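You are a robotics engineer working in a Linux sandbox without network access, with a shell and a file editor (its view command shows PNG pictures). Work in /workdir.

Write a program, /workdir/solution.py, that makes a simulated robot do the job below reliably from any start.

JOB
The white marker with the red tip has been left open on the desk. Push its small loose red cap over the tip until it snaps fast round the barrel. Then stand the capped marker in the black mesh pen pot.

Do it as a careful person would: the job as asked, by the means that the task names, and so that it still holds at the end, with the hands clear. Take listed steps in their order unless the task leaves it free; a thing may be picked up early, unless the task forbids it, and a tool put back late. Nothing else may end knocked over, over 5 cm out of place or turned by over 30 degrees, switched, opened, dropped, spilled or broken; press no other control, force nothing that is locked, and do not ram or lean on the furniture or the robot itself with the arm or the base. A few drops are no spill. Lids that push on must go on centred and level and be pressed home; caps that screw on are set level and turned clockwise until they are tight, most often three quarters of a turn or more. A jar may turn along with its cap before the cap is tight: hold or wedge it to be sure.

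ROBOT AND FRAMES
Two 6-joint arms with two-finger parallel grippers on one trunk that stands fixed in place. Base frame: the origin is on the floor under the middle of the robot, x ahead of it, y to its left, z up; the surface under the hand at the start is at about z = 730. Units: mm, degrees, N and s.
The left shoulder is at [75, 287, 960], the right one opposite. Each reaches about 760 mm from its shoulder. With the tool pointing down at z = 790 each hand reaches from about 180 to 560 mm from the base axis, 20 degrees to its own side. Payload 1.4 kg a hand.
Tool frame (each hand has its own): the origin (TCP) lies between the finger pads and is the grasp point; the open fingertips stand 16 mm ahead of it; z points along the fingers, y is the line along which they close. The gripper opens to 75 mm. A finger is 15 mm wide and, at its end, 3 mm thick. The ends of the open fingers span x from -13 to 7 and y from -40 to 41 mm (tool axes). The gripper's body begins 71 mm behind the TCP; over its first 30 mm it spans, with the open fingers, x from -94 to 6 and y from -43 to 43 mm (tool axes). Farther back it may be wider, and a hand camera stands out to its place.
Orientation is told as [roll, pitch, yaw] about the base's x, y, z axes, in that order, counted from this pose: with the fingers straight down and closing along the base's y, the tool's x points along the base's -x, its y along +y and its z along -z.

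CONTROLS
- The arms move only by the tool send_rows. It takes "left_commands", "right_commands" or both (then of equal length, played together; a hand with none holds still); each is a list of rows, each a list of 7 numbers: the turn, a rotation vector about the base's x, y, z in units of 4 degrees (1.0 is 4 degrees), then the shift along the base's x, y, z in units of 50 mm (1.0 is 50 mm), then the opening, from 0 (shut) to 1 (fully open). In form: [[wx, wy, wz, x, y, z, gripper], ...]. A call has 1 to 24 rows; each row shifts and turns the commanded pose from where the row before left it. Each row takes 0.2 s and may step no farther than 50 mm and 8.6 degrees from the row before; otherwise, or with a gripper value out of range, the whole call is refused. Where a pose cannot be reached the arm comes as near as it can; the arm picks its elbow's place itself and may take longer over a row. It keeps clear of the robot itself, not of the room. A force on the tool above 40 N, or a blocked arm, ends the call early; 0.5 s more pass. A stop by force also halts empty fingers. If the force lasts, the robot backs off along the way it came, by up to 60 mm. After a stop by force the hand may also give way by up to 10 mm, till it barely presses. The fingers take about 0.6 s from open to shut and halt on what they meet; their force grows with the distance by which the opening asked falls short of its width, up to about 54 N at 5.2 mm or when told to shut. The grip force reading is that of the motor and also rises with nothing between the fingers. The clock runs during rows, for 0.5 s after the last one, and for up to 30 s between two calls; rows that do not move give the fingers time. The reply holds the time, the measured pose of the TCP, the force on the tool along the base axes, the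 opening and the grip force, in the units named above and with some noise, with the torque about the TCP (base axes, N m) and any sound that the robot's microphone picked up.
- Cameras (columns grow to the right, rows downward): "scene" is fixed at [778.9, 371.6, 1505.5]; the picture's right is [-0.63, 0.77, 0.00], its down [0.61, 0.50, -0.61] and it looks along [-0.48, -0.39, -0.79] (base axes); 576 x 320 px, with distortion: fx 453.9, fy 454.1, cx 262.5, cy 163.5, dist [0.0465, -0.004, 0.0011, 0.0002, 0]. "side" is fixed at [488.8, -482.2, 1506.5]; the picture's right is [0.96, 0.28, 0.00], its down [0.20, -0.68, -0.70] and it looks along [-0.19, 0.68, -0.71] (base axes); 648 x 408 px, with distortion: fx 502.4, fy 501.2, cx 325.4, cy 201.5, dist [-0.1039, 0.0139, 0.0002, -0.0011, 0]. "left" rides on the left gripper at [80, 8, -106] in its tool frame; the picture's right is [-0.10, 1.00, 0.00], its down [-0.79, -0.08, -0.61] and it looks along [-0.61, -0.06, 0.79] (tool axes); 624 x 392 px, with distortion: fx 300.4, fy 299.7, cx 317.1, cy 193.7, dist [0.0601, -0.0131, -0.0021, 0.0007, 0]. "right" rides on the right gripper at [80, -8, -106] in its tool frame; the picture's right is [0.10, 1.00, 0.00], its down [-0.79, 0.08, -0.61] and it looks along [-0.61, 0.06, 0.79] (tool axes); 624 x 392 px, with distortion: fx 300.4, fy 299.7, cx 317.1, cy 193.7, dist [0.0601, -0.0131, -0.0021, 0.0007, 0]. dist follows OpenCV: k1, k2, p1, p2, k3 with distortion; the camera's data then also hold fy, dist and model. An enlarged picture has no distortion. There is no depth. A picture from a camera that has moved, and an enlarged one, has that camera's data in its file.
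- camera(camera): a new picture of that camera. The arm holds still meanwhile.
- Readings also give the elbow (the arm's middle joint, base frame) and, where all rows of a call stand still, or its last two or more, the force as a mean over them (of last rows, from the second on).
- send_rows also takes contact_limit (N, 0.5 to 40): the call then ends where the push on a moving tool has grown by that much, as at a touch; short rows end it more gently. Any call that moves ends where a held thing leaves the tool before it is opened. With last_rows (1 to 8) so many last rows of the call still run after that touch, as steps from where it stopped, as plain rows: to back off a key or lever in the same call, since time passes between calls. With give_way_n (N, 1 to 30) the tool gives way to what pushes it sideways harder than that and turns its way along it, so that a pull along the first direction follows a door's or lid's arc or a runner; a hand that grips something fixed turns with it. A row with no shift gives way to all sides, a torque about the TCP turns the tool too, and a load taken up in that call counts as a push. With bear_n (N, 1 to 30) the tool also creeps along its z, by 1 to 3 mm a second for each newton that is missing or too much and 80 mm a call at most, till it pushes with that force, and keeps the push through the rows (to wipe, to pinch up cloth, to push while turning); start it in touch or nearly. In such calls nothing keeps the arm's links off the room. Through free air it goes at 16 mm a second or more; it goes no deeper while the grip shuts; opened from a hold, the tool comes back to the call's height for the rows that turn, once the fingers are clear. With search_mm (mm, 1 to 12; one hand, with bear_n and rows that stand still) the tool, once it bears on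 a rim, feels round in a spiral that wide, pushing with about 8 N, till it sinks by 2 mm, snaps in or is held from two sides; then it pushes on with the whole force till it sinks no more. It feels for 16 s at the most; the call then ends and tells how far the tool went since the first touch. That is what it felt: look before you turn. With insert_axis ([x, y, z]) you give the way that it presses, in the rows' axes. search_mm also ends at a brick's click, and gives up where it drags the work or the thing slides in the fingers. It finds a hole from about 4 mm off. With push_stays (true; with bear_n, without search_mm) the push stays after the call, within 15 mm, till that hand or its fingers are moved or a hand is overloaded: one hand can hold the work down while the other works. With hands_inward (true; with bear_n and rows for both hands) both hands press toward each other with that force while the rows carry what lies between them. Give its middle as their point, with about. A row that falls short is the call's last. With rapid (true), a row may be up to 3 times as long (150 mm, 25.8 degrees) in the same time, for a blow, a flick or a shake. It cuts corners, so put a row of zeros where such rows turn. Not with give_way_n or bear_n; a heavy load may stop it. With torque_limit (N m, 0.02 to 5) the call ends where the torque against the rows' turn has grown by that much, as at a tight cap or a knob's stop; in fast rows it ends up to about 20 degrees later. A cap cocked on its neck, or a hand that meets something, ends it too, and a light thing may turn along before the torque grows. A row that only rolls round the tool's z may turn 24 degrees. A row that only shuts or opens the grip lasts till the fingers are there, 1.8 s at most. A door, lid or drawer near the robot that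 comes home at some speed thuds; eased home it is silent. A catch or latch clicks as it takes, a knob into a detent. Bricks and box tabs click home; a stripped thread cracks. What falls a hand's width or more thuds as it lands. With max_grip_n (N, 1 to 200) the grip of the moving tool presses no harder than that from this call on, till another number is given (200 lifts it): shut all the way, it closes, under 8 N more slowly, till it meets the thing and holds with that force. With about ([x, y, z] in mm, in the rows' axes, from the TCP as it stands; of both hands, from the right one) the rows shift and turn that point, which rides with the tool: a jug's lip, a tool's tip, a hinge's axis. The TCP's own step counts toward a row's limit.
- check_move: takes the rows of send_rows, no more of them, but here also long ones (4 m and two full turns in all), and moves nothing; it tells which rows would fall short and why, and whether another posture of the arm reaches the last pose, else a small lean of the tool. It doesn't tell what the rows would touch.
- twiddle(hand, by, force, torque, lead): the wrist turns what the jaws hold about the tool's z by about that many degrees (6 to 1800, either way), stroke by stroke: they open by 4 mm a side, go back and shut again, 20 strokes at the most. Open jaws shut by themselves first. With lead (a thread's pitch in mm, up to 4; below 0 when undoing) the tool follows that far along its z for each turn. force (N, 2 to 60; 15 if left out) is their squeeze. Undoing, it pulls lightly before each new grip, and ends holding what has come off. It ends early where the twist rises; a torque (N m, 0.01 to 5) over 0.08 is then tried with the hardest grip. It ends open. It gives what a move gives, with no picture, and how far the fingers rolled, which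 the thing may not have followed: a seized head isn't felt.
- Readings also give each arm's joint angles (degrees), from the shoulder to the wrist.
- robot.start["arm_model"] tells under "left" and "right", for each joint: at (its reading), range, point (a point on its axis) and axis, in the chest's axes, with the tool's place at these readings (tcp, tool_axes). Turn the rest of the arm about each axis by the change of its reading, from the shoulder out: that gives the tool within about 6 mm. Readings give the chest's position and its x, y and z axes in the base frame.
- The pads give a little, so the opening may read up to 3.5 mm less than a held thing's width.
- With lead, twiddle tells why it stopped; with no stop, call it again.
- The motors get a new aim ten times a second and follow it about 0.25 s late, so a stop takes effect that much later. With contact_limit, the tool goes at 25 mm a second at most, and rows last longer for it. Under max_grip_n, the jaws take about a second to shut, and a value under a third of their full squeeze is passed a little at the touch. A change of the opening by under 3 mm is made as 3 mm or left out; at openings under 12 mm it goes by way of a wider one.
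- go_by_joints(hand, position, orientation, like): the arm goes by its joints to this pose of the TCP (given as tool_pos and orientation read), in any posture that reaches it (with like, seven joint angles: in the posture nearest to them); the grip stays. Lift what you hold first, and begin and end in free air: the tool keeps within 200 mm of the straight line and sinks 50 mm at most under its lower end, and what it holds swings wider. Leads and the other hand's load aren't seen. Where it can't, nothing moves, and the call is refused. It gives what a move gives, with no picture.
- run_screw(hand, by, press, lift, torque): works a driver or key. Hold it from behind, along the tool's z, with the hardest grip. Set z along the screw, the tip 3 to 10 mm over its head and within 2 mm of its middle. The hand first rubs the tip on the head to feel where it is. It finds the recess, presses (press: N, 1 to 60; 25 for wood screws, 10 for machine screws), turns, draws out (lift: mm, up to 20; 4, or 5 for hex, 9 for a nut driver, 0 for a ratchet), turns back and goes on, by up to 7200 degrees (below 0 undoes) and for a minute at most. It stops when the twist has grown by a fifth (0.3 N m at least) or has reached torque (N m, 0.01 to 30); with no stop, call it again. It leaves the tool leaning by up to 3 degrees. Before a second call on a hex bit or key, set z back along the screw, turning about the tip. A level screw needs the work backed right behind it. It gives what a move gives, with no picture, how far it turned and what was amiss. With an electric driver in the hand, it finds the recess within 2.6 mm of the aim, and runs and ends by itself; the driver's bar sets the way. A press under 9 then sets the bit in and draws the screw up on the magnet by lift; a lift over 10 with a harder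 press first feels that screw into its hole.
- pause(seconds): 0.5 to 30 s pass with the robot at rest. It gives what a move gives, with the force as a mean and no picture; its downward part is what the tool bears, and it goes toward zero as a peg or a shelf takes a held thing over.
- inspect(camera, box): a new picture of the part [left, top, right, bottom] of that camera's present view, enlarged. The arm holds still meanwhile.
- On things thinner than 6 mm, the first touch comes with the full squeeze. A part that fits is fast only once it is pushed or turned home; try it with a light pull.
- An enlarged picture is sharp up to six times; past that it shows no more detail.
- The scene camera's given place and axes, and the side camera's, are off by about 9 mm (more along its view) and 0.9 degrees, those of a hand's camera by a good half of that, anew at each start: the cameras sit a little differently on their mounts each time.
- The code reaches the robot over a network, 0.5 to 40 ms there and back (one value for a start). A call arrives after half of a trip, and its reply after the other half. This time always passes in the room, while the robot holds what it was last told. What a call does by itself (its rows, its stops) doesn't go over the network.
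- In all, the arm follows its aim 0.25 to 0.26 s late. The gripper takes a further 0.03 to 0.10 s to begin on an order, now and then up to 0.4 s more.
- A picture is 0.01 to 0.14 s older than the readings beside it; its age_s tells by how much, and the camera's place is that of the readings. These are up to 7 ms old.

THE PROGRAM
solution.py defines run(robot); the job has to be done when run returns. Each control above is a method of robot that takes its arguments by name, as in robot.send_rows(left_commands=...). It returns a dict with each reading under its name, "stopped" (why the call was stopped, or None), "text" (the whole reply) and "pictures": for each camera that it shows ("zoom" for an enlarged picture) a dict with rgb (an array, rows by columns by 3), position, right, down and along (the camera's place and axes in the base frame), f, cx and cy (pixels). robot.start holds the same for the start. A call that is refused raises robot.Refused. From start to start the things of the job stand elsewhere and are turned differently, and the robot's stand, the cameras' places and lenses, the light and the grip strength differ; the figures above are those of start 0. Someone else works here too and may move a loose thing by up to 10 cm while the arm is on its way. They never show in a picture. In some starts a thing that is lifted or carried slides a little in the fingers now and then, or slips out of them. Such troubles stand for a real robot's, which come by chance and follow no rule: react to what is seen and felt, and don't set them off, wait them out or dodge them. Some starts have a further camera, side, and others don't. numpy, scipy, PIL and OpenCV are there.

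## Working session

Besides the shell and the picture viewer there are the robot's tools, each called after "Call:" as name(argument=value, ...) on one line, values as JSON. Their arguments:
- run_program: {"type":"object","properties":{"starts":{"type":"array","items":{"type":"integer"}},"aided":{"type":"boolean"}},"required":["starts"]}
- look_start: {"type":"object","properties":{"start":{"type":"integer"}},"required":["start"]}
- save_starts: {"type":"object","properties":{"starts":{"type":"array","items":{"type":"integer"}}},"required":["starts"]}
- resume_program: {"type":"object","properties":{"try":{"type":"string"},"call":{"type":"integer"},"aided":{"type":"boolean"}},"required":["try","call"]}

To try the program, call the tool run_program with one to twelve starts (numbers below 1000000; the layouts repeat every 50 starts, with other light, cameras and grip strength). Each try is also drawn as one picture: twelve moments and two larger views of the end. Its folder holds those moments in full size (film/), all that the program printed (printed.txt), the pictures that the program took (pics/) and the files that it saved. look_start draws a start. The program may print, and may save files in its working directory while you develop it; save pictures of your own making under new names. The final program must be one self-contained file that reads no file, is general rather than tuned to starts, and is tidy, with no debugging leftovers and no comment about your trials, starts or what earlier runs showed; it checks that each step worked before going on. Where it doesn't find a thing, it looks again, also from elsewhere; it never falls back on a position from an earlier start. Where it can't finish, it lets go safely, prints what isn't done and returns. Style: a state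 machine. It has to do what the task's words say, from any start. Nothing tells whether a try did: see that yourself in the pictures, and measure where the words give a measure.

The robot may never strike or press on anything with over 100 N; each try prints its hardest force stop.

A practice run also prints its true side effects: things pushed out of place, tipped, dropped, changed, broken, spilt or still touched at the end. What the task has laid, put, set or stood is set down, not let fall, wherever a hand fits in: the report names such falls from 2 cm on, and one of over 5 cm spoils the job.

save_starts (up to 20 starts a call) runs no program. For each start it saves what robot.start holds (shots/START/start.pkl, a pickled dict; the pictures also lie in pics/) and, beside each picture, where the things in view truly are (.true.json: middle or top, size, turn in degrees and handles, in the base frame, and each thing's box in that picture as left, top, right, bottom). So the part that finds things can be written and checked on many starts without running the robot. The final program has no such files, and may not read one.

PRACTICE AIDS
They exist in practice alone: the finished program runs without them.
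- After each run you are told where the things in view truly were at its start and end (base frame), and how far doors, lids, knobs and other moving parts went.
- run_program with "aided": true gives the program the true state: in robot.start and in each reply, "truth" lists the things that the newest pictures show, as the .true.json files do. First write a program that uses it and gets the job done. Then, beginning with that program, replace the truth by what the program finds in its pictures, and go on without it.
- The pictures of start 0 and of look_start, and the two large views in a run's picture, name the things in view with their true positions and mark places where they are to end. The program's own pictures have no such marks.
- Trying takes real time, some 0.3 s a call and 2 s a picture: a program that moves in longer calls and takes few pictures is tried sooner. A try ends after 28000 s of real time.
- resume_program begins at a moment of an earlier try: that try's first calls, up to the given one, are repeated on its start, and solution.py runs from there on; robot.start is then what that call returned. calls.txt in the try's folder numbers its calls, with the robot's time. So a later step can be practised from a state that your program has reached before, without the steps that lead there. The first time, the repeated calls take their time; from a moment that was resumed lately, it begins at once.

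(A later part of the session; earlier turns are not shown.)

```bash
cd /workdir && ls runs | tail -30 && wc -l src/*.py && cat src/a_geo.py src/b_vis.py
```

```text
015_start3
015_start4
015_start5
015_start6
016_start1
017_start2
017_start3
017_start4
017_start5
017_start6
017_start7
017_start8
017_start9
018_start10
018_start11
018_start12
018_start4
018_start5
018_start6
019_start4
020_start10
020_start6
021_start10
021_start13
021_start14
021_start15
021_start16
021_start17
021_start18
021_start19
  199 src/a_geo.py
  371 src/b_vis.py
  298 src/c_arm.py
  169 src/d_plan.py
  144 src/e_scout.py
  317 src/f_job.py
   18 src/z_dbg.py
 1516 total
"""Cap the open marker and stand it in the mesh pen pot.

The right hand takes the cap and the left hand the marker.  Both hand cameras
guide the cap onto the tip.  The left hand then lays the capped marker down,
takes it again by the cap and, watched by the right hand's camera, stands it in
the pot.  The arms' readings are only roughly true, so every fine move is made
from a fresh picture, relative to the fingers or to the other part.

Units are mm, degrees and N.  A pose is a 4 x 4 matrix in the base frame.
"""
import copy
import itertools
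import math
from dataclasses import dataclass

import cv2
import numpy as np
from scipy.ndimage import map_coordinates
from scipy.spatial.transform import Rotation
import pickle, time  #dbg

X_AXIS, Y_AXIS, UP = np.eye(3)
DESK = 730.0                      # height of the desk top
CLEAR = DESK + 116.0              # hands and loads cross the desk above this
WORK_AREA = ((150.0, 900.0), (-500.0, 560.0))


# ---------------------------------------------------------------- geometry

def unit(v):
    return np.asarray(v, float) / np.linalg.norm(v)


def turn(vector):
    """The rotation matrix of a rotation vector in degrees."""
    return cv2.Rodrigues(np.radians(np.asarray(vector, float)))[0]


def turn_of(matrix):
    return Rotation.from_matrix(matrix).as_rotvec(degrees=True)


def angle_about(axis, a, b):
    """The turn about the axis that brings a over b."""
    return math.degrees(math.atan2(np.linalg.det([axis, a, b]), a @ b - (a @ axis) * (b @ axis)))


def angle_between(a, b):
    return math.degrees(math.acos(np.clip(unit(a) @ unit(b), -1, 1)))


def across(v, axis):
    """The part of v that is square to the axis."""
    return v - axis * (v @ axis)


def heading(azimuth, elevation=0.0):
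    a, e = math.radians(azimuth), math.radians(elevation)
    return np.array([math.cos(a) * math.cos(e), math.sin(a) * math.cos(e), math.sin(e)])


def frame(z, y):
    """Axes with the given z, and with y as near as possible to the given one."""
    z = unit(z)
    y = unit(across(np.asarray(y, float), z))
    return np.column_stack([np.cross(y, z), y, z])


def pose(position, axes):
    result = np.eye(4)
    result[:3, :3], result[:3, 3] = axes, position
    return result


def place(by, points):
    return np.asarray(points, float) @ by[:3, :3].T + by[:3, 3]


def inverse(t):
    return pose(-t[:3, :3].T @ t[:3, 3], t[:3, :3].T)


def shifted(t, shift):
    return pose(t[:3, 3] + shift, t[:3, :3])


def swing(pivot, rotation, shift=0.0):
    """The motion that turns about a pivot and then shifts."""
    return pose(pivot - rotation @ pivot + shift, rotation)


def between(a, b, share):
    """The pose a share of the way from a to b."""
    return swing(a[:3, 3], turn(turn_of(b[:3, :3] @ a[:3, :3].T) * share), (b - a)[:3, 3] * share) @ a


def distance(a, b):
    return float(np.linalg.norm(a[:3, 3] - b[:3, 3]))


def twist(a, b):
    return float(np.linalg.norm(turn_of(a[:3, :3] @ b[:3, :3].T)))


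# ------------------------------------------------------------------ shapes

RED, WHITE, BLACK = "red", "white", "black"


def rings(*profile):
    """Points on a solid of revolution about z, from (z, radius) pairs."""
    a = np.linspace(0, 2 * np.pi, 48, endpoint=False)
    return np.vstack([np.column_stack([r * np.cos(a), r * np.sin(a), z + 0 * a]) for z, r in profile])


@dataclass(frozen=True, eq=False)
class Shape:
    """A thing as convex parts (points, colour), and the middle of its striking colour."""
    name: str
    parts: tuple
    middle: tuple

    def points(self, colour=None):
        return np.vstack([p for p, c in self.parts if colour in (None, c)])


# The marker's origin is its shoulder and the cap's is its mouth, with z towards
# the tip and the closed end, so the two frames coincide when the cap is home.
RADIUS, BARREL_LENGTH, TIP_LENGTH, CAP_LENGTH = 9.05, 94.3, 32.7, 40.0
BARREL = (rings((0, RADIUS), (-BARREL_LENGTH, RADIUS)), WHITE)
NECK = (rings((0, 6.15), (14, 6.15), (22.8, 2.9)), RED)
NIB = (rings((22.8, 2.1), (28, 2.1), (TIP_LENGTH, 0.9)), RED)
SLEEVE = (rings((0, 9.1), (CAP_LENGTH - 0.3, 9.1), (CAP_LENGTH, 8.8)), RED)
CLIP = (np.array(list(itertools.product((8, 12.1), (-2, 2), (9, 37.8)))), RED)
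MARKER = Shape("marker", (NECK, NIB, BARREL), (0, 0, 12))
BARE = Shape("barrel", (BARREL,), (0, 0, -BARREL_LENGTH / 2))
CAP = Shape("cap", (SLEEVE, CLIP), (0, 0, 20))
CAPPED = Shape("capped marker", (SLEEVE, CLIP, BARREL), (0, 0, 20))

# The pot's origin is the middle of its foot; of its mesh wall only the two solid bands have an outline.
POT_RADIUS, POT_HEIGHT, POT_FLOOR = 40.5, 97.0, 4.0
FOOT = (rings((1, POT_RADIUS), (9, POT_RADIUS)), BLACK)
RIM = (rings((POT_HEIGHT - 4.5, POT_RADIUS), (POT_HEIGHT, POT_RADIUS)), BLACK)
POT = Shape("pen pot", (FOOT, RIM), (0, 0, POT_HEIGHT / 2))

# A finger's outline as its hand's camera sees it: tool x, distance out from the pad, tool z.
FINGER = np.array([[7.5, 24.1, -54.2], [6.3, 7.65, -11.7], [5.7, 3.1, 16.6],
                   [4.8, 0.5, 16.6], [-7.7, 0.1, 14.1], [-41.3, 1.55, -26.4]])

# Balls (tool x, y, z, radius) that cover a hand behind its fingertips, camera included.
HAND_BALLS = np.array([[-8, 0, -18, 20], [-22, 0, -48, 34], [-18, 26, -85, 27], [-18, -26, -85, 27],
                       [-70, 26, -85, 27], [-70, -26, -85, 27], [-44, 0, -125, 38], [-44, 0, -175, 48],
                       [20, 0, -130, 14], [50, 0, -125, 14], [88, 0, -116, 26]], float)
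LINK_RADIUS = 45.0


def finger_outline(gap, side):
    return np.column_stack([FINGER[:, 0], side * (gap / 2 + FINGER[:, 1]), FINGER[:, 2]])


@dataclass
class Body:
    """A shape at a pose, with how far (mm, degrees) that pose may be off."""
    shape: Shape
    pose: np.ndarray
    slack: tuple = (15.0, 4.0)
    fit: float = 0.0              # share of its coloured outline that lay on edges
    barrel_fit: float = 0.0       # the same for the white barrel

    @property
    def axis(self):
        return self.pose[:3, 2]

    @property
    def middle(self):
        return place(self.pose, self.shape.middle)

    @property
    def centre(self):
        along = self.shape.points()[:, 2]
        return self.at((along.min() + along.max()) / 2)

    @property
    def standing(self):
        return abs(self.axis[2]) > 0.7

    def at(self, z):
        return place(self.pose, (0, 0, z))

    def moved(self, motion, slack=None):
        return Body(self.shape, motion @ self.pose, slack or self.slack)

    def shifted(self, shift, slack=None):
        return self.moved(pose(shift, np.eye(3)), slack)

    def rolled(self, angle):
        return self.moved(swing(self.middle, turn(self.axis * angle)))


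# ------------------------------------------------------------------ vision

def camera_pose(picture):
    axes = np.column_stack([picture["right"], picture["down"], picture["along"]])
    return pose(picture["position"], Rotation.from_matrix(axes).as_matrix())


def sample(image, pixels):
    return map_coordinates(image, [pixels[..., 1], pixels[..., 0]], order=1, mode="nearest")


def depth_inside(polygon, pixels):
    """How many pixels inside a convex polygon each point lies."""
    edge = np.roll(polygon, -1, 0) - polygon
    normal = np.column_stack([edge[:, 1], -edge[:, 0]])
    normal /= np.linalg.norm(normal, axis=1)[:, None] + 1e-12
    return -(pixels @ normal.T - (polygon * normal).sum(1)).max(1)


class View:
    """A picture, freed of distortion and colour cast, with the pose of its camera."""

    def __init__(self, picture, camera):
        self.picture, self.camera = picture, camera
        self.f = float(picture["f"])
        self.centre = np.array([picture["cx"], picture["cy"]], float)
        self.fingers = []         # outlines of fingers in the picture
        rgb = np.ascontiguousarray(picture["rgb"][..., :3])
        self.height, self.width = rgb.shape[:2]
        if "dist" in picture:
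            plain = np.array([[self.f, 0, self.centre[0]], [0, self.f, self.centre[1]], [0, 0, 1]])
            lens = plain.copy()
            lens[1, 1] = picture.get("fy", self.f)
            maps = cv2.initUndistortRectifyMap(lens, np.asarray(picture["dist"], float), None, plain,
                                               (self.width, self.height), cv2.CV_32FC1)
            rgb = cv2.remap(rgb, *maps, cv2.INTER_CUBIC, borderMode=cv2.BORDER_REPLICATE)
        self.raw = rgb  #dbg
        rgb = cv2.GaussianBlur(rgb.astype(np.float32), (0, 0), 0.7)
        pixels = rgb[::4, ::4].reshape(-1, 3)
        white = np.median(pixels[pixels.sum(1) >= np.median(pixels.sum(1))], 0) + 1
        self.rgb = rgb * (white.mean() / white)
        self.redness = np.log((self.rgb[..., 0] + 8) / (self.rgb[..., 1:].max(2) + 8))
        self.light = np.log(self.rgb.mean(2) + 20)

    def seen_from(self, camera):
        """The same picture with another camera pose."""
        view = copy.copy(self)
        view.camera, view.fingers = camera, list(self.fingers)
        return view

    @property
    def eye(self):
        return self.camera[:3, 3]

    def depth(self, points):
        return (points - self.eye) @ self.camera[:3, 2]

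    def pixels(self, points):
        local = (points - self.eye) @ self.camera[:3, :3]
        return local[..., :2] / np.maximum(local[..., 2:], 1.0) * self.f + self.centre

    def ray(self, pixel):
        return unit(self.camera[:3, :3] @ np.append((pixel - self.centre) / self.f, 1.0))

    def shows(self, pixels, border=3):
        u, v = pixels[..., 0], pixels[..., 1]
        return (u > border) & (u < self.width - 1 - border) & (v > border) & (v < self.height - 1 - border)

    def hull(self, points):
        """The points that make up the outline of a convex part, and their pixels."""
        pixels = self.pixels(points)
        order = cv2.convexHull(pixels.astype(np.float32), returnPoints=False)[:, 0]
        return points[order], pixels[order]

    def mask_fingers(self, tool, gap):
        """Leave out what the fingers of a hand may cover."""
        for side in (-1, 1):
            root = [[7, side * gap / 2, -60], [-70, side * gap / 2, -60]]
            self.fingers.append(self.hull(place(tool, np.vstack([finger_outline(gap, side), root])))[1])

    def hidden(self, pixels, margin=3):
        """Which pixels are off the picture or on fingers."""
        hidden = ~self.shows(pixels)
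        for polygon in self.fingers:
            hidden |= depth_inside(polygon, pixels) > -margin
        return hidden

    def motion_terms(self, points, pixels, normals, pivot):
        """How edge points move along their normals per mm of shift and degree of turn."""
        planes = np.column_stack([normals, -((pixels - self.centre) / self.f * normals).sum(1)])
        shift = planes @ self.camera[:3, :3].T * (self.f / self.depth(points))[:, None]
        return np.column_stack([shift, np.radians(np.cross(points - pivot, shift))])


def outline(view, body, others=()):
    """Visible points of a body's outline: places, pixels, outward normals and kinds.

    A kind is 1 where red ends outwards, -1 where it begins, 2 where black ends, else 0.
    """
    hulls = [view.hull(place(body.pose, points)) + (colour,) for points, colour in body.shape.parts]
    barrel_in_front = (view.eye - body.pose[:3, 3]) @ body.axis < 0
    covers = [view.hull(place(o.pose, p))[1] for o in others for p, c in o.shape.parts if c == RED]
    found = []
    for corners, polygon, colour in hulls:
        edge = np.roll(polygon, -1, 0) - polygon
        length = np.linalg.norm(edge, axis=1) + 1e-9
        run = np.append(0, np.cumsum(length))
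        step = max(run[-1] / 400, 6.0 if colour == WHITE else 3.0)
        along = np.arange(step / 2, run[-1], step)
        k = np.searchsorted(run, along) - 1
        after = (k + 1) % len(polygon)
        share = (along - run[k]) / length[k]
        depth = view.depth(corners)
        true_share = share * depth[k] / (share * depth[k] + (1 - share) * depth[after])
        points = corners[k] + (corners[after] - corners[k]) * true_share[:, None]
        pixels = polygon[k] + edge[k] * share[:, None]
        normals = np.column_stack([edge[k, 1], -edge[k, 0]]) / length[k, None]
        kinds = np.full(len(k), {RED: 1, WHITE: 0, BLACK: 2}[colour])
        keep = ~view.hidden(pixels)
        for _, other, other_colour in hulls:
            if other is polygon or colour == BLACK or (colour, other_colour, barrel_in_front) == (RED, WHITE, False):
                continue
            inside = depth_inside(other, pixels) > -0.5
            if (colour, other_colour, barrel_in_front) == (WHITE, RED, True):
                kinds[inside] = -1
            else:
                keep &= ~inside
        for cover in covers:
            keep &= depth_inside(cover, pixels) < -3
        found.append((points[keep], pixels[keep], normals[keep], kinds[keep]))
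    return [np.concatenate(column) for column in zip(*found)]


def find_edges(view, pixels, normals, kinds, reach):
    """Offset along each normal, and strength, of the best edge of the wanted kind."""
    steps = np.arange(-reach - 1.5, reach + 1.6, 0.5)
    probe = pixels[:, None] + normals[:, None] * steps[None, :, None]
    redness = np.clip(sample(view.redness, probe), 0, 0.55)
    rgb = np.stack([sample(view.rgb[..., c], probe) for c in range(3)], -1)
    level = rgb.mean(2)
    change = np.linalg.norm(rgb[:, 4:-2] - rgb[:, 2:-4], axis=2) / (level[:, 3:-3] + 40)
    kinds, steps = kinds[:, None], steps[3:-3]
    fall = np.where(kinds == 2, 0.5 * np.log((level[:, 6:] + 20) / (level[:, :-6] + 20)),
                    (redness[:, :-6] - redness[:, 6:]) * kinds)
    score = np.where(kinds == 0, 0.5 * np.minimum(change, 0.3) + 0.02 * change,
                     np.sqrt(np.maximum(fall, 0) * change))
    best = np.argmax(score * (1 - 0.3 * (steps / reach) ** 2), 1)
    rows = np.arange(len(best))
    weight = np.maximum(change - 0.6 * change[rows, best][:, None], 0)
    weight *= np.abs(steps - steps[best][:, None]) <= 1.5
    return weight @ steps / (weight.sum(1) + 1e-9), score[rows, best]


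def robust_step(terms, offsets, weights, slack, pull, reach):
    """Least-squares motion onto the edges, with outliers damped and a pull towards the prior."""
    prior = np.diag(4.0 / slack ** 2)
    step = np.zeros(len(slack))
    for sweep in range(6):
        scale = max(0.4, reach / (2 + sweep))
        weighted = terms.T * (weights / (1 + ((offsets - terms @ step) / scale) ** 2))
        step = np.linalg.solve(weighted @ terms + prior, weighted @ offsets + prior @ pull)
    return step


def track(views, bodies, reaches=(20, 14, 10, 8, 6, 4, 3, 2, 2)):
    """Move the bodies onto their edges in the views; any view but the first may move as well."""
    pivot = bodies[0].middle
    slack = np.repeat(np.ravel([b.slack for b in bodies] + [(8.0, 3.0)] * (len(views) - 1)), 3)
    total = np.zeros(len(slack))
    for reach in reaches:
        columns = []
        for (v, view), (b, body) in itertools.product(enumerate(views), enumerate(bodies)):
            points, pixels, normals, kinds = outline(view, body, [o for o in bodies if o is not body])
            offsets, strength = find_edges(view, pixels, normals, kinds, reach)
            terms = np.zeros((len(points), len(slack)))
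            terms[:, 6 * b:6 * b + 6] = view.motion_terms(points, pixels, normals, body.middle)
            if v:
                first = 6 * (len(bodies) + v - 1)
                terms[:, first:first + 6] = -view.motion_terms(points, pixels, normals, pivot)
            columns.append((terms, offsets, strength, kinds, np.full(len(points), v), np.full(len(points), b)))
        terms, offsets, strength, kinds, in_view, of_body = (np.concatenate(c) for c in zip(*columns))
        weights = np.clip((strength - 0.015) / 0.04, 0, 1) * np.where(kinds == 0, 0.4 * (reach <= 4), 1)
        step = robust_step(terms, offsets, weights, slack, -total, reach)
        total += step
        for body, part in zip(bodies, step.reshape(-1, 6)):
            body.pose = swing(body.middle, turn(part[3:]), part[:3]) @ body.pose
        for view, part in zip(views[1:], step.reshape(-1, 6)[len(bodies):]):
            view.camera = swing(pivot, turn(part[3:]), part[:3]) @ view.camera
    on_edge = (np.abs(offsets - terms @ step) < 1.0) & (strength > np.where(kinds == 0, 0.025, 0.04))

    def share(chosen):
        return on_edge[chosen].sum() / max(chosen.sum(), 24)

    for b, body in enumerate(bodies):
        body.fit = min(share((of_body == b) & (in_view == v) & (kinds != 0)) for v in range(len(views)))
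        body.barrel_fit = share((of_body == b) & (kinds == 0))


def slide(view, body, reach):
    """Swing a body about the camera, by up to reach mm, onto the best red patch; gives the match."""
    size = view.f / max(view.depth(body.middle), 50.0)
    scale = min(1.0, 1.6 / size)
    polygons = [view.hull(place(body.pose, p))[1] * scale for p, c in body.shape.parts if c == RED]
    low, high = np.floor(np.vstack(polygons).min(0)) - 5, np.ceil(np.vstack(polygons).max(0)) + 5
    room = int(reach * size * scale) + 1
    if (high - low).max() > 400:
        return -1.0
    inside = np.zeros((high - low).astype(int)[::-1], np.uint8)
    for polygon in polygons:
        cv2.fillConvexPoly(inside, np.rint((polygon - low) * 16).astype(np.int32), 1, shift=4)
    around = cv2.dilate(inside, np.ones((7, 7))) - inside
    kernel = (inside / inside.sum() - around / around.sum()).astype(np.float32)
    red = cv2.GaussianBlur(np.clip(view.redness / 0.4, 0, 1), (0, 0), 0.4 / scale)
    window = cv2.warpAffine(red, np.array([[scale, 0, room - low[0]], [0, scale, room - low[1]]]),
                            (kernel.shape[1] + 2 * room, kernel.shape[0] + 2 * room))
    match = cv2.matchTemplate(window, kernel, cv2.TM_CCORR)
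    match -= 0.05 * (np.hypot(*(np.indices(match.shape) - room)) / room) ** 2
    _, score, _, best = cv2.minMaxLoc(match)
    pixel = view.pixels(body.middle)
    rotation = np.cross(view.ray(pixel), view.ray(pixel + (np.array(best) - room) / scale))
    body.pose = swing(view.eye, turn(np.degrees(rotation))) @ body.pose
    return score


def with_best_clip(view, body):
    """The cap turned about its axis so that the clip suits the picture best, and no farther than that."""
    def score(candidate):
        _, pixels, normals, kinds = outline(view, candidate)
        offsets, strength = find_edges(view, pixels, normals, kinds, 3)
        good = (strength > 0.04) & (np.abs(offsets) < 1.5)
        return (np.where(good, 0.3, -1.0) * (kinds != 0)).sum()

    turned = {a: body.rolled(a) for a in range(-180, 180, 10)}
    return turned[max(turned, key=lambda a: score(turned[a]) - abs(a) / 60)]


def settle_on(view, body):
    """Fit a roughly placed body to one view; a cap's clip may be on any side of it."""
    if body.shape is MARKER:
        track([view], [body])
        return body
    turned = {a: body.rolled(a) for a in range(-180, 180, 45)}
    for candidate in turned.values():
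        track([view], [candidate], (12, 10, 8, 6, 4, 3, 2))
    body = with_best_clip(view, turned[max(turned, key=lambda a: turned[a].fit - abs(a) / 4000)])
    track([view], [body], (6, 4, 3, 2, 2))
    return body


def settle_pot(view, pot):
    """Fit a roughly placed pot to one view, trying several distances from the camera."""
    candidates = [pot.shifted(unit(pot.at(POT_HEIGHT) - view.eye) * error) for error in (0, -25, 25, -50, 50)]
    for candidate in candidates:
        track([view], [candidate], (45, 35, 25, 18, 12, 8, 6))
        track([view], [candidate], (12, 8, 6, 4, 3, 2, 2))
    return max(candidates, key=lambda candidate: candidate.fit)


def red_spots(view):
    """Places on the desk where the view shows a red patch about as big as the cap or the tip."""
    count, labels, stats, centres = cv2.connectedComponentsWithStats((view.redness > 0.25).astype(np.uint8))
    spots = []
    for k in range(1, count):
        ray = view.ray(centres[k])
        if stats[k, 4] < 8 or ray[2] > -0.3 or view.redness[labels == k].max() < 0.45:
            continue
        spot = view.eye + ray * (DESK + 14 - view.eye[2]) / ray[2]
        size = view.depth(spot) / view.f
        within = all(low < c < high for c, (low, high) in zip(spot, WORK_AREA))
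        if within and 50 < stats[k, 4] * size ** 2 < 2000 and stats[k, 2:4].max() * size < 85:
            spots.append(spot)
    return spots


def pot_spots(view, level):
    """Places at a level where the view shows a thin dark ring over a dark disc, as (match, foot)."""
    cell = 2.5
    grid = np.stack(np.meshgrid(*(np.arange(*span, cell) for span in WORK_AREA), indexing="ij"), -1)

    def layer(height):
        points = np.dstack([grid, np.full(grid.shape[:2], level + height)]).reshape(-1, 3)
        pixels = view.pixels(points)
        light = np.where(view.hidden(pixels, 0), np.nan, sample(view.light, pixels))
        return np.pad(light.reshape(grid.shape[:2]), 24, constant_values=np.nan)

    def ring(light, radius, azimuth):
        i, j = np.rint(heading(azimuth)[:2] * radius / cell).astype(int) + 24
        return light[i:i + grid.shape[0], j:j + grid.shape[1]]

    rim, foot = layer(POT_HEIGHT - 2), layer(3)
    match = np.zeros(grid.shape[:2])
    for a in range(0, 360, 10):
        line = np.minimum(ring(rim, 37.5, a), ring(rim, 40, a))
        thin = np.minimum(ring(rim, 47, a), ring(rim, 30, a)) - line
        match += np.nan_to_num(np.clip(thin / 0.15, -0.3, 1), nan=0.1) / 54
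        solid = ring(foot, 52, a) - np.maximum(ring(foot, 28, a), ring(foot, 10, a))
        match += np.nan_to_num(np.clip(solid / 0.3, -1, 1), nan=0.3) / 108
    peaks = np.argwhere((match == cv2.dilate(match, np.ones((31, 31)))) & (match > 0.35))
    return [(match[i, j], np.append(grid[i, j], level)) for i, j in peaks]


def resting_ways(shape, spot):
    """The ways in which a shape can rest on the desk at a spot."""
    ways = [(frame(heading(a), UP), RADIUS) for a in range(0, 180 if shape is CAP else 360, 12)]
    if shape is CAP:
        ways += [(turn(UP * a), CAP_LENGTH / 2) for a in range(0, 360, 90)]
    return [(Body(shape, pose(spot - axes @ shape.middle, axes), (15.0, 3.0)), DESK + height)
            for axes, height in ways]


def guesses(view, shape, spot, reach):
    """Resting poses of a shape near a spot, as (match, body), the best first."""
    found = []
    for body, height in resting_ways(shape, spot):
        ray = body.middle - view.eye
        body.pose = shifted(body.pose, ray * (height - body.middle[2]) / ray[2])
        found.append((slide(view, body, reach), body))
    return sorted(found, key=lambda entry: -entry[0])


def recognise(view, shape, spot, reach=20.0):
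    """The shape resting near the spot in an enlarged view, or None."""
    ranked = [body for match, body in guesses(view, shape, spot, reach) if match > 0.3]
    tried = []
    for body in ranked:
        if len(tried) < 4 and all(angle_between(body.axis, other.axis) > 20 for other in tried):
            tried.append(body)
    fitted = [(guess.moved(np.eye(4)), settle_on(view, guess)) for guess in tried]
    fitted = [body for guess, body in fitted
              if abs(angle_between(body.axis, UP) - angle_between(guess.axis, UP)) < 12
              and abs(view.depth(body.middle) / view.depth(guess.middle) - 1) < 0.18]
    best = max(fitted, key=lambda body: body.fit + 0.5 * body.barrel_fit * (shape is CAPPED), default=None)
    note("recognise", shape.name, spot.round(), [f"{b.fit:.2f}/{b.barrel_fit:.2f}" for b in fitted], best and best.axis.round(2))  #dbg
    return best if best and best.fit > 0.65 else None


def camera_in_hand(view, gap):
    """The pose of a hand's camera in its tool frame, found from the open fingers, and the fit.

    The view's own camera pose is the nominal one, in the tool frame.
    """
    points, tangents = [], []
    for side in (-1, 1):
        corners = finger_outline(gap, side)
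        for a, b, count in zip(corners, corners[1:], (14, 10, 4, 4, 14)):
            points.append(a + (b - a) * np.linspace(0.15, 0.85, count)[:, None])
            tangents.append(np.tile(unit(b - a) * side, (count, 1)))
    points = np.vstack(points)
    along = view.pixels(points + 0.1 * np.vstack(tangents)) - view.pixels(points)
    normals = np.column_stack([-along[:, 1], along[:, 0]]) / np.linalg.norm(along, axis=1)[:, None]

    down, right = np.gradient(cv2.GaussianBlur(view.light, (0, 0), 1.5))
    shifts = np.array(list(itertools.product(range(-13, 14), range(-13, 14), range(-24, 25, 2))), float)
    shifts = shifts @ view.camera[:3, :3].T
    pixels = np.rint(view.pixels(points + shifts[:, None])).astype(int)
    u, v = pixels[..., 0].clip(0, view.width - 1), pixels[..., 1].clip(0, view.height - 1)
    rise = right[v, u] * normals[:, 0] + down[v, u] * normals[:, 1]
    match = np.sqrt(np.clip(np.maximum(rise, -0.3 * rise), 0, 0.15)).mean(1)
    view.camera = shifted(view.camera, -shifts[match.argmax()])

    slack, total = np.array([30.0] * 3 + [1.5] * 3), np.zeros(6)
    for reach in (4, 3, 2, 2):
        pixels = view.pixels(points)
        offsets, strength = find_edges(view, pixels, normals, np.full(len(points), 2), reach)
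        terms = -view.motion_terms(points, pixels, normals, view.eye)
        step = robust_step(terms, offsets, np.clip(strength / 0.05, 0, 1), slack, -total, reach)
        total += step
        view.camera = swing(view.eye, turn(step[3:]), step[:3]) @ view.camera
    return view.camera, float(np.mean((np.abs(offsets - terms @ step) < 0.7) & (strength > 0.02)))
```

```bash
cd /workdir && cat src/c_arm.py src/d_plan.py
```

```text
# -------------------------------------------------------------------- arms

class Setback(Exception):
    """A step did not work; the job goes on from what is then seen and held."""


class Missing(Setback):
    """A thing cannot be found or reached."""


class Arm:
    """One arm: its kinematics, its latest readings and what it holds."""
    JOINTS = [0, 1, 3, 4, 5, 6]   # the readings have an idle third entry
    STIFFNESS = np.array([78.0, 78.0, 75.0, 9.5, 10.5, 10.0])  # N m per radian

    def __init__(self, name, start):
        self.name = name
        model = start["arm_model"][name]
        chest = pose(start["chest position"], np.transpose(start["chest axes"]))
        self.rest = np.array(model["at"], float)[self.JOINTS]
        self.limits = np.array(model["range"], float)[self.JOINTS]
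        self.points = place(chest, np.array(model["point"])[self.JOINTS])
        self.axes = np.array([unit(chest[:3, :3] @ model["axis"][j]) for j in self.JOINTS])
        self.rest_pose = chest @ pose(model["tcp"], Rotation.from_matrix(np.transpose(model["tool_axes"])).as_matrix())
        roll_point, roll_axis = self.points[5], self.axes[5]
        self.wrist = roll_point + roll_axis * ((self.points[4] - roll_point) @ roll_axis)
        self.outward = unit(self.points[4] - self.wrist)
        self.side = math.copysign(1, self.points[0][1])
        self.read(start)
        self.opening = min(1.0, self.gap / 75)
        self.nominal_camera = inverse(self.pose) @ camera_pose(start["pictures"][name])
        self.camera = self.nominal_camera
        self.calibrated = False
        self.load = None          # the held body, in the tool frame
        self.source = None        # where it was taken: its centre and axis, and the fingers' closing line

    def read(self, reply):
        upright = Rotation.from_euler("xyz", reply[self.name + "_orientation"], degrees=True).as_matrix()
        self.pose = pose(reply[self.name + "_tool_pos"], upright @ np.diag([-1.0, 1.0, -1.0]))
        self.joints = np.array(reply[self.name + "_joint angles"], float)[self.JOINTS]
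        self.gap = reply[self.name + "_finger_gap"]
        self.force = np.array(reply.get(self.name + "_mean force", reply[self.name + "_wrist_force"]), float)

    def held(self, slack=(2.0, 1.5)):
        """The held body in the base frame."""
        return self.load.moved(self.pose, slack)

    def motion(self, joints):
        """How the link behind the first so many joints has moved from the rest posture."""
        motion = np.eye(4)
        for point, axis, angle, rest in zip(self.points, self.axes, joints, self.rest):
            motion = motion @ swing(point, turn(axis * (angle - rest)))
        return motion

    def forward(self, joints):
        return self.motion(joints) @ self.rest_pose

    def solve(self, goal):
        """The joint angles for a tool pose, limits aside, or None beyond the arm's length."""
        base, shoulder, elbow, bend = self.points[:4]
        pitch_axis, yaw_axis, roll_axis = self.axes[1], self.axes[4], self.axes[5]
        motion = goal @ inverse(self.rest_pose)
        first = angle_about(self.axes[0], self.wrist - base, place(motion, self.wrist) - base)
        motion = swing(base, turn(-first * self.axes[0])) @ motion
        pointing = motion[:3, :3] @ roll_axis
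        pitch = angle_about(pitch_axis, roll_axis, pointing)
        pitched = turn(pitch * pitch_axis)
        yaw = angle_about(yaw_axis, roll_axis, pitched.T @ pointing)
        rolled = (pitched @ turn(yaw * yaw_axis)).T @ motion[:3, :3]
        roll = angle_about(roll_axis, yaw_axis, rolled @ yaw_axis)
        span = place(motion, self.wrist) - pitched @ (self.wrist - bend) - shoulder
        upper, lower = elbow - shoulder, bend - elbow
        cosine = (span @ span - upper @ upper - lower @ lower) / (2 * np.linalg.norm(upper) * np.linalg.norm(lower))
        if abs(cosine) > 1:
            return None
        bent = angle_about(pitch_axis, upper, lower)
        third = math.copysign(math.degrees(math.acos(cosine)), bent) - bent
        second = angle_about(pitch_axis, upper + turn(third * pitch_axis) @ lower, span)
        joints = self.rest + [first, second, third, pitch - second - third, yaw, roll]
        middle = self.limits.mean(1)
        return (joints - middle + 180) % 360 - 180 + middle

    def ease(self, goal):
        """Degrees left to the nearest joint limit or to the stretched elbow; negative out of reach."""
        joints = self.solve(goal)
        if joints is None:
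            return -90.0
        return float(min((joints - self.limits[:, 0]).min(), (self.limits[:, 1] - joints).min(), joints[2] - 20))

    def pressing(self, tool, point, force):
        """The command under which the soft joints keep the tool where it is, with a force at a point."""
        joints = self.solve(tool)
        torques = []
        for k in range(6):
            link = self.motion(joints[:k])
            torques.append(link[:3, :3] @ self.axes[k] @ np.cross(point - place(link, self.points[k]), force) / 1000)
        return self.forward(joints + np.degrees(torques / self.STIFFNESS))

    def bearing(self, point):
        """The azimuth of a point from the arm's base."""
        return angle_about(UP, X_AXIS, point - self.points[0])

    def reaching(self, point, tilt=0.0):
        """The tool at a point with a plain wrist, its fingers leaning outwards by tilt."""
        bearing = self.bearing(point)
        return pose(point, frame(heading(bearing, tilt - 90), heading(bearing + 90)))

    def path(self, start, goal, pace):
        """Poses along the straight line, easing in and out; wide turns go the joints' way round."""
        ends = [self.solve(start), self.solve(goal)]
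        by_joints = twist(start, goal) > 25 and all(end is not None for end in ends)

        def at(share):
            tool = between(start, goal, share)
            if by_joints:
                tool[:3, :3] = self.forward(ends[0] + (ends[1] - ends[0]) * share)[:3, :3]
            return tool

        fastest = 8 * max(twist(at(k / 8), at((k + 1) / 8)) for k in range(8))
        count = math.ceil(1.5 * max(distance(start, goal) / pace, fastest / 7.0, 0.1))
        return [at(t * t * (3 - 2 * t)) for t in np.arange(1, count + 1) / count]

    def balls(self, tool):
        """Balls (x, y, z, radius) that cover the hand, the wrist and the forearm at a tool pose."""
        balls = [np.column_stack([place(tool, HAND_BALLS[:, :3]), HAND_BALLS[:, 3]])]
        joints = self.solve(tool)
        if joints is not None:
            elbow, bend = self.points[2:4]
            forearm = place(self.motion(joints[:3]), np.linspace(elbow, bend, 6))
            motor = place(self.motion(joints[:4]), [self.wrist + self.outward * d for d in (35, 70)])
            balls.append(np.column_stack([np.vstack([forearm, motor]), np.full(8, LINK_RADIUS)]))
        return np.vstack(balls)

    def lowest(self, tool):
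        """The height of the lowest point of the hand and its load at a tool pose."""
        heights = [*(place(tool, HAND_BALLS[:, :3])[:, 2] - HAND_BALLS[:, 3]), place(tool, (0, 0, 17))[2]]
        if self.load:
            heights.append(place(tool @ self.load.pose, self.load.shape.points())[:, 2].min())
        return min(heights)


def room_between(a, b):
    """The free distance between the balls of two arms, fingertips aside."""
    free = np.linalg.norm(a[:, None, :3] - b[:, :3], axis=2) - a[:, 3:] - b[:, 3]
    free[0, 0] = np.inf
    return float(free.min())


def room_to_pot(tool, pot):
    """The free distance between a hand and the pot."""
    if pot is None:
        return 100.0
    balls = place(tool, HAND_BALLS[:, :3])
    beside = np.linalg.norm(balls[:, :2] - pot[:2], axis=1) - POT_RADIUS
    above = balls[:, 2] - DESK - POT_HEIGHT
    return float((np.hypot(beside.clip(0), above.clip(0)) - HAND_BALLS[:, 3]).min())


def room_to_trunk(tool):
    """The free distance between a hand and the beam that carries the arms."""
    balls = place(tool, HAND_BALLS[:, :3])
    return float((np.hypot((balls[:, 0] - 75).clip(0), (balls[:, 2] - 925).clip(0)) - HAND_BALLS[:, 3]).min())


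class Rig:
    """Moves and pictures of the robot."""

    def __init__(self, robot):
        self.robot = robot
        self.left, self.right = Arm("left", robot.start), Arm("right", robot.start)
        self.arms = {"left": self.left, "right": self.right}
        self.lenses = robot.start["pictures"]
        self.fixed = [name for name in self.lenses if name not in self.arms]
        self.sounds = ""
        self.reply = robot.start  #dbg

    def other(self, arm):
        return self.right if arm is self.left else self.left

    def take_in(self, reply):
        self.sounds += str(reply.get("heard", ""))
        lost = []
        for arm in self.arms.values():
            arm.read(reply)
            if arm.load and arm.gap < 12:
                lost.append(arm.load.shape.name)
                arm.load = None
        if reply["stopped"]: note("STOP", reply["stopped"])  #dbg
        extra = [t for t in reply["text"].split("\n") if not t.startswith(("left", "right", "chest", "t:", "stopped"))]  #dbg
        extra += [t for t in reply["text"].split("\n") if "out of reach" in t]  #dbg
        self.reply = reply  #dbg
        if extra: note("TEXT", extra)  #dbg
        if lost:
            raise Setback(f"the {lost[0]} slipped out of the fingers")
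        if reply["stopped"]:
            raise Setback(reply["stopped"])

    def play(self, paths):
        """Step each arm's command through its list of poses, the first being where it starts from."""
        rows = {arm.name + "_commands": [[*(turn_of(b[:3, :3] @ a[:3, :3].T) / 4).tolist(),
                                          *((b - a)[:3, 3] / 50).tolist(), arm.opening]
                                         for a, b in zip(poses, poses[1:])] for arm, poses in paths.items()}
        for first in range(0, max(map(len, rows.values())), 24):
            self.take_in(self.robot.send_rows(**{key: part[first:first + 24] for key, part in rows.items()}))

    def follow(self, arm, poses):
        self.play({arm: [arm.pose, *poses]})
        if distance(arm.pose, poses[-1]) > 25:
            raise Setback(f"the {arm.name} arm fell short of its aim")

    def move(self, arm, goal, pace=18.0, within=None, corrections=4):
        """Go straight to a pose; with within, go on correcting until the reading is that near."""
        self.follow(arm, arm.path(arm.pose, goal, pace))
        misses = [round(distance(arm.pose, goal), 1)]  #dbg
        for gain in (1.0, 0.7, 0.6, 0.6)[:corrections if within else 0]:
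            miss = distance(arm.pose, goal)
            if miss < within and twist(arm.pose, goal) < max(within, 0.8):
                break
            self.follow(arm, arm.path(arm.pose, between(arm.pose, goal, gain), pace))
            misses.append(round(distance(arm.pose, goal), 1))  #dbg
            if misses[-1] > 5: note("MISSES", misses, arm.joints, arm.force)  #dbg
            if distance(arm.pose, goal) > max(9.0, 0.8 * miss):
                raise Setback(f"something holds the {arm.name} hand up")

    def rise(self, arm):
        """Lift the hand straight up until all of it is above the things on the desk."""
        lift = CLEAR - arm.lowest(arm.pose)
        if lift > 6:
            self.move(arm, shifted(arm.pose, UP * lift), within=7.0)

    def make_way(self, arm, poses):
        """Move a hand aside until it is clear of the other hand's poses."""
        swept = np.vstack([self.other(arm).balls(p) for p in poses])
        if room_between(arm.balls(arm.pose), swept) > 25:
            return
        aside = shifted(arm.pose, UP * max(0.0, CLEAR - arm.lowest(arm.pose)))
        while room_between(arm.balls(aside), swept) < 45:
            aside = shifted(aside, Y_AXIS * arm.side * 15)
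        if arm.ease(aside) < 5:
            aside = arm.reaching(np.array([380.0, 300.0 * arm.side, 900.0]))
        self.rise(arm)
        self.follow(arm, self.route(arm, aside))

    def route(self, arm, goal):
        """Poses that lead over the things on the desk to a place above the goal."""
        def lifted(tool):
            return shifted(tool, UP * max(0.0, CLEAR - arm.lowest(tool)))
        return [lifted(p) for p in arm.path(lifted(arm.pose), lifted(goal), pace=28.0)]

    def travel(self, arm, goal, then=(), within=None):
        """Go to a pose over the things on the desk, with the other hand clear of it and of later poses."""
        route = self.route(arm, goal)
        self.make_way(self.other(arm), [*route, goal, *then])
        self.rise(arm)
        self.follow(arm, self.route(arm, goal))
        if within or distance(route[-1], goal) > 1:
            self.move(arm, goal, within=within)

    def grip(self, arm, gap):
        arm.opening = gap / 75
        self.play({arm: [arm.pose, arm.pose]})

    def view(self, name, picture):
        arm = self.arms.get(name)
        if arm is None:
            return View(picture, camera_pose(picture))
        view = View(picture, arm.pose @ arm.camera)
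        view.mask_fingers(arm.pose, arm.gap)
        return view

    def look(self, name):
        return self.view(name, self.robot.camera(camera=name)["pictures"][name])

    def look_closely(self, name, points, margin):
        """An enlarged view of some points with a margin (mm) round them; None when they are out of sight."""
        lens, arm = self.lenses[name], self.arms.get(name)
        local = place(inverse(arm.pose @ arm.camera if arm else camera_pose(lens)), np.atleast_2d(points))
        if local[:, 2].min() < 30:
            return None
        size = np.array(lens["rgb"].shape[1::-1], float)
        pixels = local[:, :2] / local[:, 2:] * lens["f"] + (lens["cx"], lens["cy"])
        margin *= lens["f"] / local[:, 2].mean()
        low, high = np.maximum(pixels.min(0) - margin, 0), np.minimum(pixels.max(0) + margin, size)
        if (high - low).min() < 8:
            return None
        half = size / 2 * np.clip(((high - low) / size).max(), 1 / 6, 1)
        centre = np.clip((low + high) / 2, half, size - half)
        box = np.rint([*(centre - half), *(centre + half)]).astype(int).tolist()
        return self.view(name, self.robot.inspect(camera=name, box=box)["pictures"]["zoom"])

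    def calibrate(self, arm, picture):
        """Find where the hand's camera truly sits, from a picture of its open fingers."""
        camera, fit = camera_in_hand(View(picture, arm.nominal_camera), arm.gap)
        note("calib", arm.name, (camera[:3, 3] - arm.nominal_camera[:3, 3]).round(1), round(fit, 2))  #dbg
        if fit > 0.6:
            arm.camera, arm.calibrated = camera, True


# ---------------------------------------------------------------- planning

PAD_X = -1.0                      # tool x of the middle of the pads
DIP = 6.5                         # how far the fingertips reach below a lying thing's axis
OPENING = 40.0                    # gap of the fingers round a thing they do not hold
RUN_UP = 110.0                    # how far from the marker's shoulder the cap starts


@dataclass(frozen=True, eq=False)
class Grip:
    """A way to take a thing that rests on the desk."""
    station: float                # where the pads meet it, along its axis
    side: np.ndarray              # level direction from the thing to the hand's camera
    lean: float                   # how far the fingers point away from that side

    def tool(self, body):
        sin, cos = math.sin(math.radians(self.lean)), math.cos(math.radians(self.lean))
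        if body.standing:
            up = body.axis * np.sign(body.axis[2])
            side, depth = unit(across(self.side, up)), 0.0
        else:
            up, side = unit(across(UP, body.axis)), body.axis * np.sign(body.axis @ self.side)
            depth = (((FINGER[:, 0] - PAD_X) * sin + FINGER[:, 2] * cos).max() - DIP) / cos
        axes = frame(-up * cos - side * sin, np.cross(side, up))
        return pose(body.at(self.station) - axes @ (PAD_X, 0, depth), axes)

    def hover(self, body, height):
        """The tool above its grip, drawn back as far as the camera needs to see the thing well."""
        tool = shifted(self.tool(body), UP * height)
        off_centre = place(inverse(tool), body.middle)[0] - 10
        return shifted(tool, unit(across(self.side, UP)) * max(0.0, off_centre) * height / 120)


def comfort(arm, tool, pot):
    """Room of a tool pose to the joints' limits, the pot and the trunk: 1 is ample, below 0 too little."""
    ease = (arm.ease(tool) - 5) / 15
    if ease < 0:
        return ease
    return min(1.0, ease, (room_to_pot(tool, pot) - 10) / 30, room_to_trunk(tool) / 20)


def working_grips(body):
    """The grips from which the job can go on, the preferred ones first."""
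    if body.shape is MARKER:
        return [Grip(-17, body.axis, lean) for lean in (0, 10, 20, -10, 30, -20)]
    if body.shape is CAPPED:
        return [Grip(25, -body.axis, lean) for lean in (-20, -10, 0)]
    if not body.standing:
        return [Grip(28, -body.axis, lean) for lean in (-30, -20, -10, 0)]
    if body.axis[2] < 0:
        return []
    clip = angle_about(UP, X_AXIS, body.pose[:3, 0])
    return [Grip(30, heading(clip + half + off), lean)
            for off in (0, -15, 15, -30, 30, -90, 90) for lean in (20, 30, 10) for half in (0, 180)]


def handling_grips(body):
    """Grips that are good enough to move a thing elsewhere."""
    if body.standing:
        return [Grip(20 + 10 * body.axis[2], heading(a), 25) for a in range(0, 360, 20)]
    station = {MARKER: -35, CAP: 20, CAPPED: -27}[body.shape]
    return [Grip(station, body.axis * end, lean) for lean in (0, 15, -15, 30, -30) for end in (1, -1)]


def best_grip(arm, body, grips, pot):
    """The most comfortable of some grips, as (comfort, grip)."""
    def rate(grip):
        return min(comfort(arm, grip.tool(body), pot), comfort(arm, grip.hover(body, 120), pot))
    return max(((rate(grip), grip) for grip in grips), key=lambda entry: entry[0], default=(-1.0, None))


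def meeting(left, right, home, pot, shunned):
    """Tool poses of both hands with the cap home on the marker, where the cameras look from two sides."""
    def ways(arm, spot, push, axis):
        for roll in range(0, 360, 15):
            tool = pose(spot, turn(axis * roll) @ frame(axis, UP)) @ inverse(arm.load.pose)
            rating = comfort(arm, tool, pot)
            if rating > 0 and arm is right:
                rating = min(rating, comfort(arm, shifted(tool, axis * RUN_UP), pot))
            if rating > 0 and arm.lowest(tool) > DESK + 80:
                pressed = arm.pressing(tool, spot, axis * push)
                rating = min(rating, (arm.ease(pressed) - 3) / 10)
                eye = unit(across(place(tool, arm.camera[:3, 3]) - spot, axis))
                if rating > 0:
                    yield rating, tool, eye, arm.balls(tool), arm.balls(pressed)

    best = (0.0, None, None)
    for offset in ((50, -15, 125), (50, -15, 150), (0, -40, 150), (60, -70, 170)):
        spot = np.append(home[:2], DESK) + offset
        for azimuth, elevation in itertools.product(range(165, 300, 15), (30, 15, 45)):
            axis = heading(azimuth, elevation)
            lefts = list(ways(left, spot, 15.0, axis))
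            appeal = 0.5 if any(angle_between(axis, other) < 25 for other in shunned) else 1.0
            for a, b in itertools.product(lefts, ways(right, spot, -15.0, axis) if lefts else ()):
                rating = appeal * min(a[0], b[0]) * (1 - (a[2] @ b[2]) ** 2)
                if rating > best[0]:
                    rating *= min(1.0, (room_between(a[3], b[3]) - 10) / 20, (room_between(a[4], b[4]) + 20) / 25)
                    best = max(best, (rating, a[1], b[1]), key=lambda entry: entry[0])
        if best[0] > 0.75:
            break
    note("meeting", round(best[0], 2), spot.round(), None if best[1] is None else ((best[1] @ left.load.pose)[:3, 2].round(2), left.solve(best[1]).round(), right.solve(best[2]).round(), round(room_between(left.balls(best[1]), right.balls(best[2])))))  #dbg
    return best[1:]


def holding(load, centre, axis, closing):
    """The tool pose that gives a load's centre and axis, with the fingers closing along a direction."""
    axes = frame(axis, closing) @ frame(load.axis, Y_AXIS).T
    return pose(centre - axes @ load.centre, axes)


def laying(arm, taker, spot, pot):
    """The tool pose that lays a load at a spot so that it is then easy to take in a working grip."""
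    def rate(tool):
        laid = arm.load.moved(tool)
        return min(comfort(arm, tool, pot), comfort(arm, shifted(tool, UP * 110), pot),
                   best_grip(taker, laid, working_grips(laid), pot)[0])

    side = math.copysign(1, arm.load.axis[0])
    tools = [holding(arm.load, spot, heading(a), heading(a - 90) * side) for a in range(0, 360, 5)]
    return max(((rate(tool), tool) for tool in tools), key=lambda entry: entry[0])


def standing_in(arm, pot):
    """The tool pose that stands the held marker on the pot's floor."""
    def option(slant, swerve):
        azimuth = arm.bearing(pot) + swerve
        axis = heading(azimuth, 90 - slant)
        centre = pot + UP * (POT_FLOOR + 35) + axis * ((BARREL_LENGTH + CAP_LENGTH) / 2 - 35)
        tool = holding(arm.load, centre, axis, heading(azimuth + 90))
        rating = min(comfort(arm, shifted(tool, UP * lift), None) for lift in (0, POT_HEIGHT + 30))
        return rating - abs(slant) / 40 - abs(swerve) / 200, tool

    options = itertools.product((0, 5, -5, 10, -10), (0, 15, -15, 30, -30, 45, -45))
    rating, tool = max((option(*pair) for pair in options), key=lambda entry: entry[0])
    if rating < -0.4:
        raise Missing("the pot is out of reach")
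    return tool


def viewpoint(arm, pot, reach, height, swerve, pan, pitch):
    """The tool pose whose camera is at a reach and height from the pot and looks past it by pan and pitch."""
    azimuth = arm.bearing(pot) + swerve
    eye = pot + UP * height - heading(azimuth) * reach
    along = heading(azimuth + pan, pitch - math.degrees(math.atan2(height - POT_HEIGHT / 2, reach)))
    return pose(eye, frame(along, UP)) @ inverse(arm.camera)


def peeking(arm, pot, upright):
    """A tool pose, turned little from the upright one, whose camera sees the pot beside the held marker."""
    def option(reach, height, pan):
        tool = viewpoint(arm, pot, reach, height, -pan, pan, 14)
        rating = min(comfort(arm, tool, None), (arm.lowest(tool) - CLEAR + 15) / 10)
        return rating - twist(tool, upright) / 100 - reach / 1000 - pan / 200, tool

    options = itertools.product((170, 210, 250, 290), (260, 290, 320), (22, -22))
    return max((option(*triple) for triple in options), key=lambda entry: entry[0])[1]


def watching(arm, pot, clear_of, shunned):
    """A tool pose, clear of some balls, whose camera sees the pot between the fingers."""
    def option(reach, height, swerve):
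        tool = viewpoint(arm, pot, reach, height, swerve, 0, 8)
        rating = min(comfort(arm, tool, None), (arm.lowest(tool) - CLEAR) / 10,
                     (room_between(arm.balls(tool), clear_of) - 25) / 25)
        tried = any(distance(tool, other) < 80 for other in shunned)
        return rating - reach / 1000 - abs(height / reach - 0.9) - abs(swerve - 15) / 300 - 0.5 * tried, tool

    options = itertools.product((280, 340, 400, 470, 550), (280, 330, 380, 430), (15, 0, 30, -15))
    return max((option(*triple) for triple in options), key=lambda entry: entry[0])[1]
```

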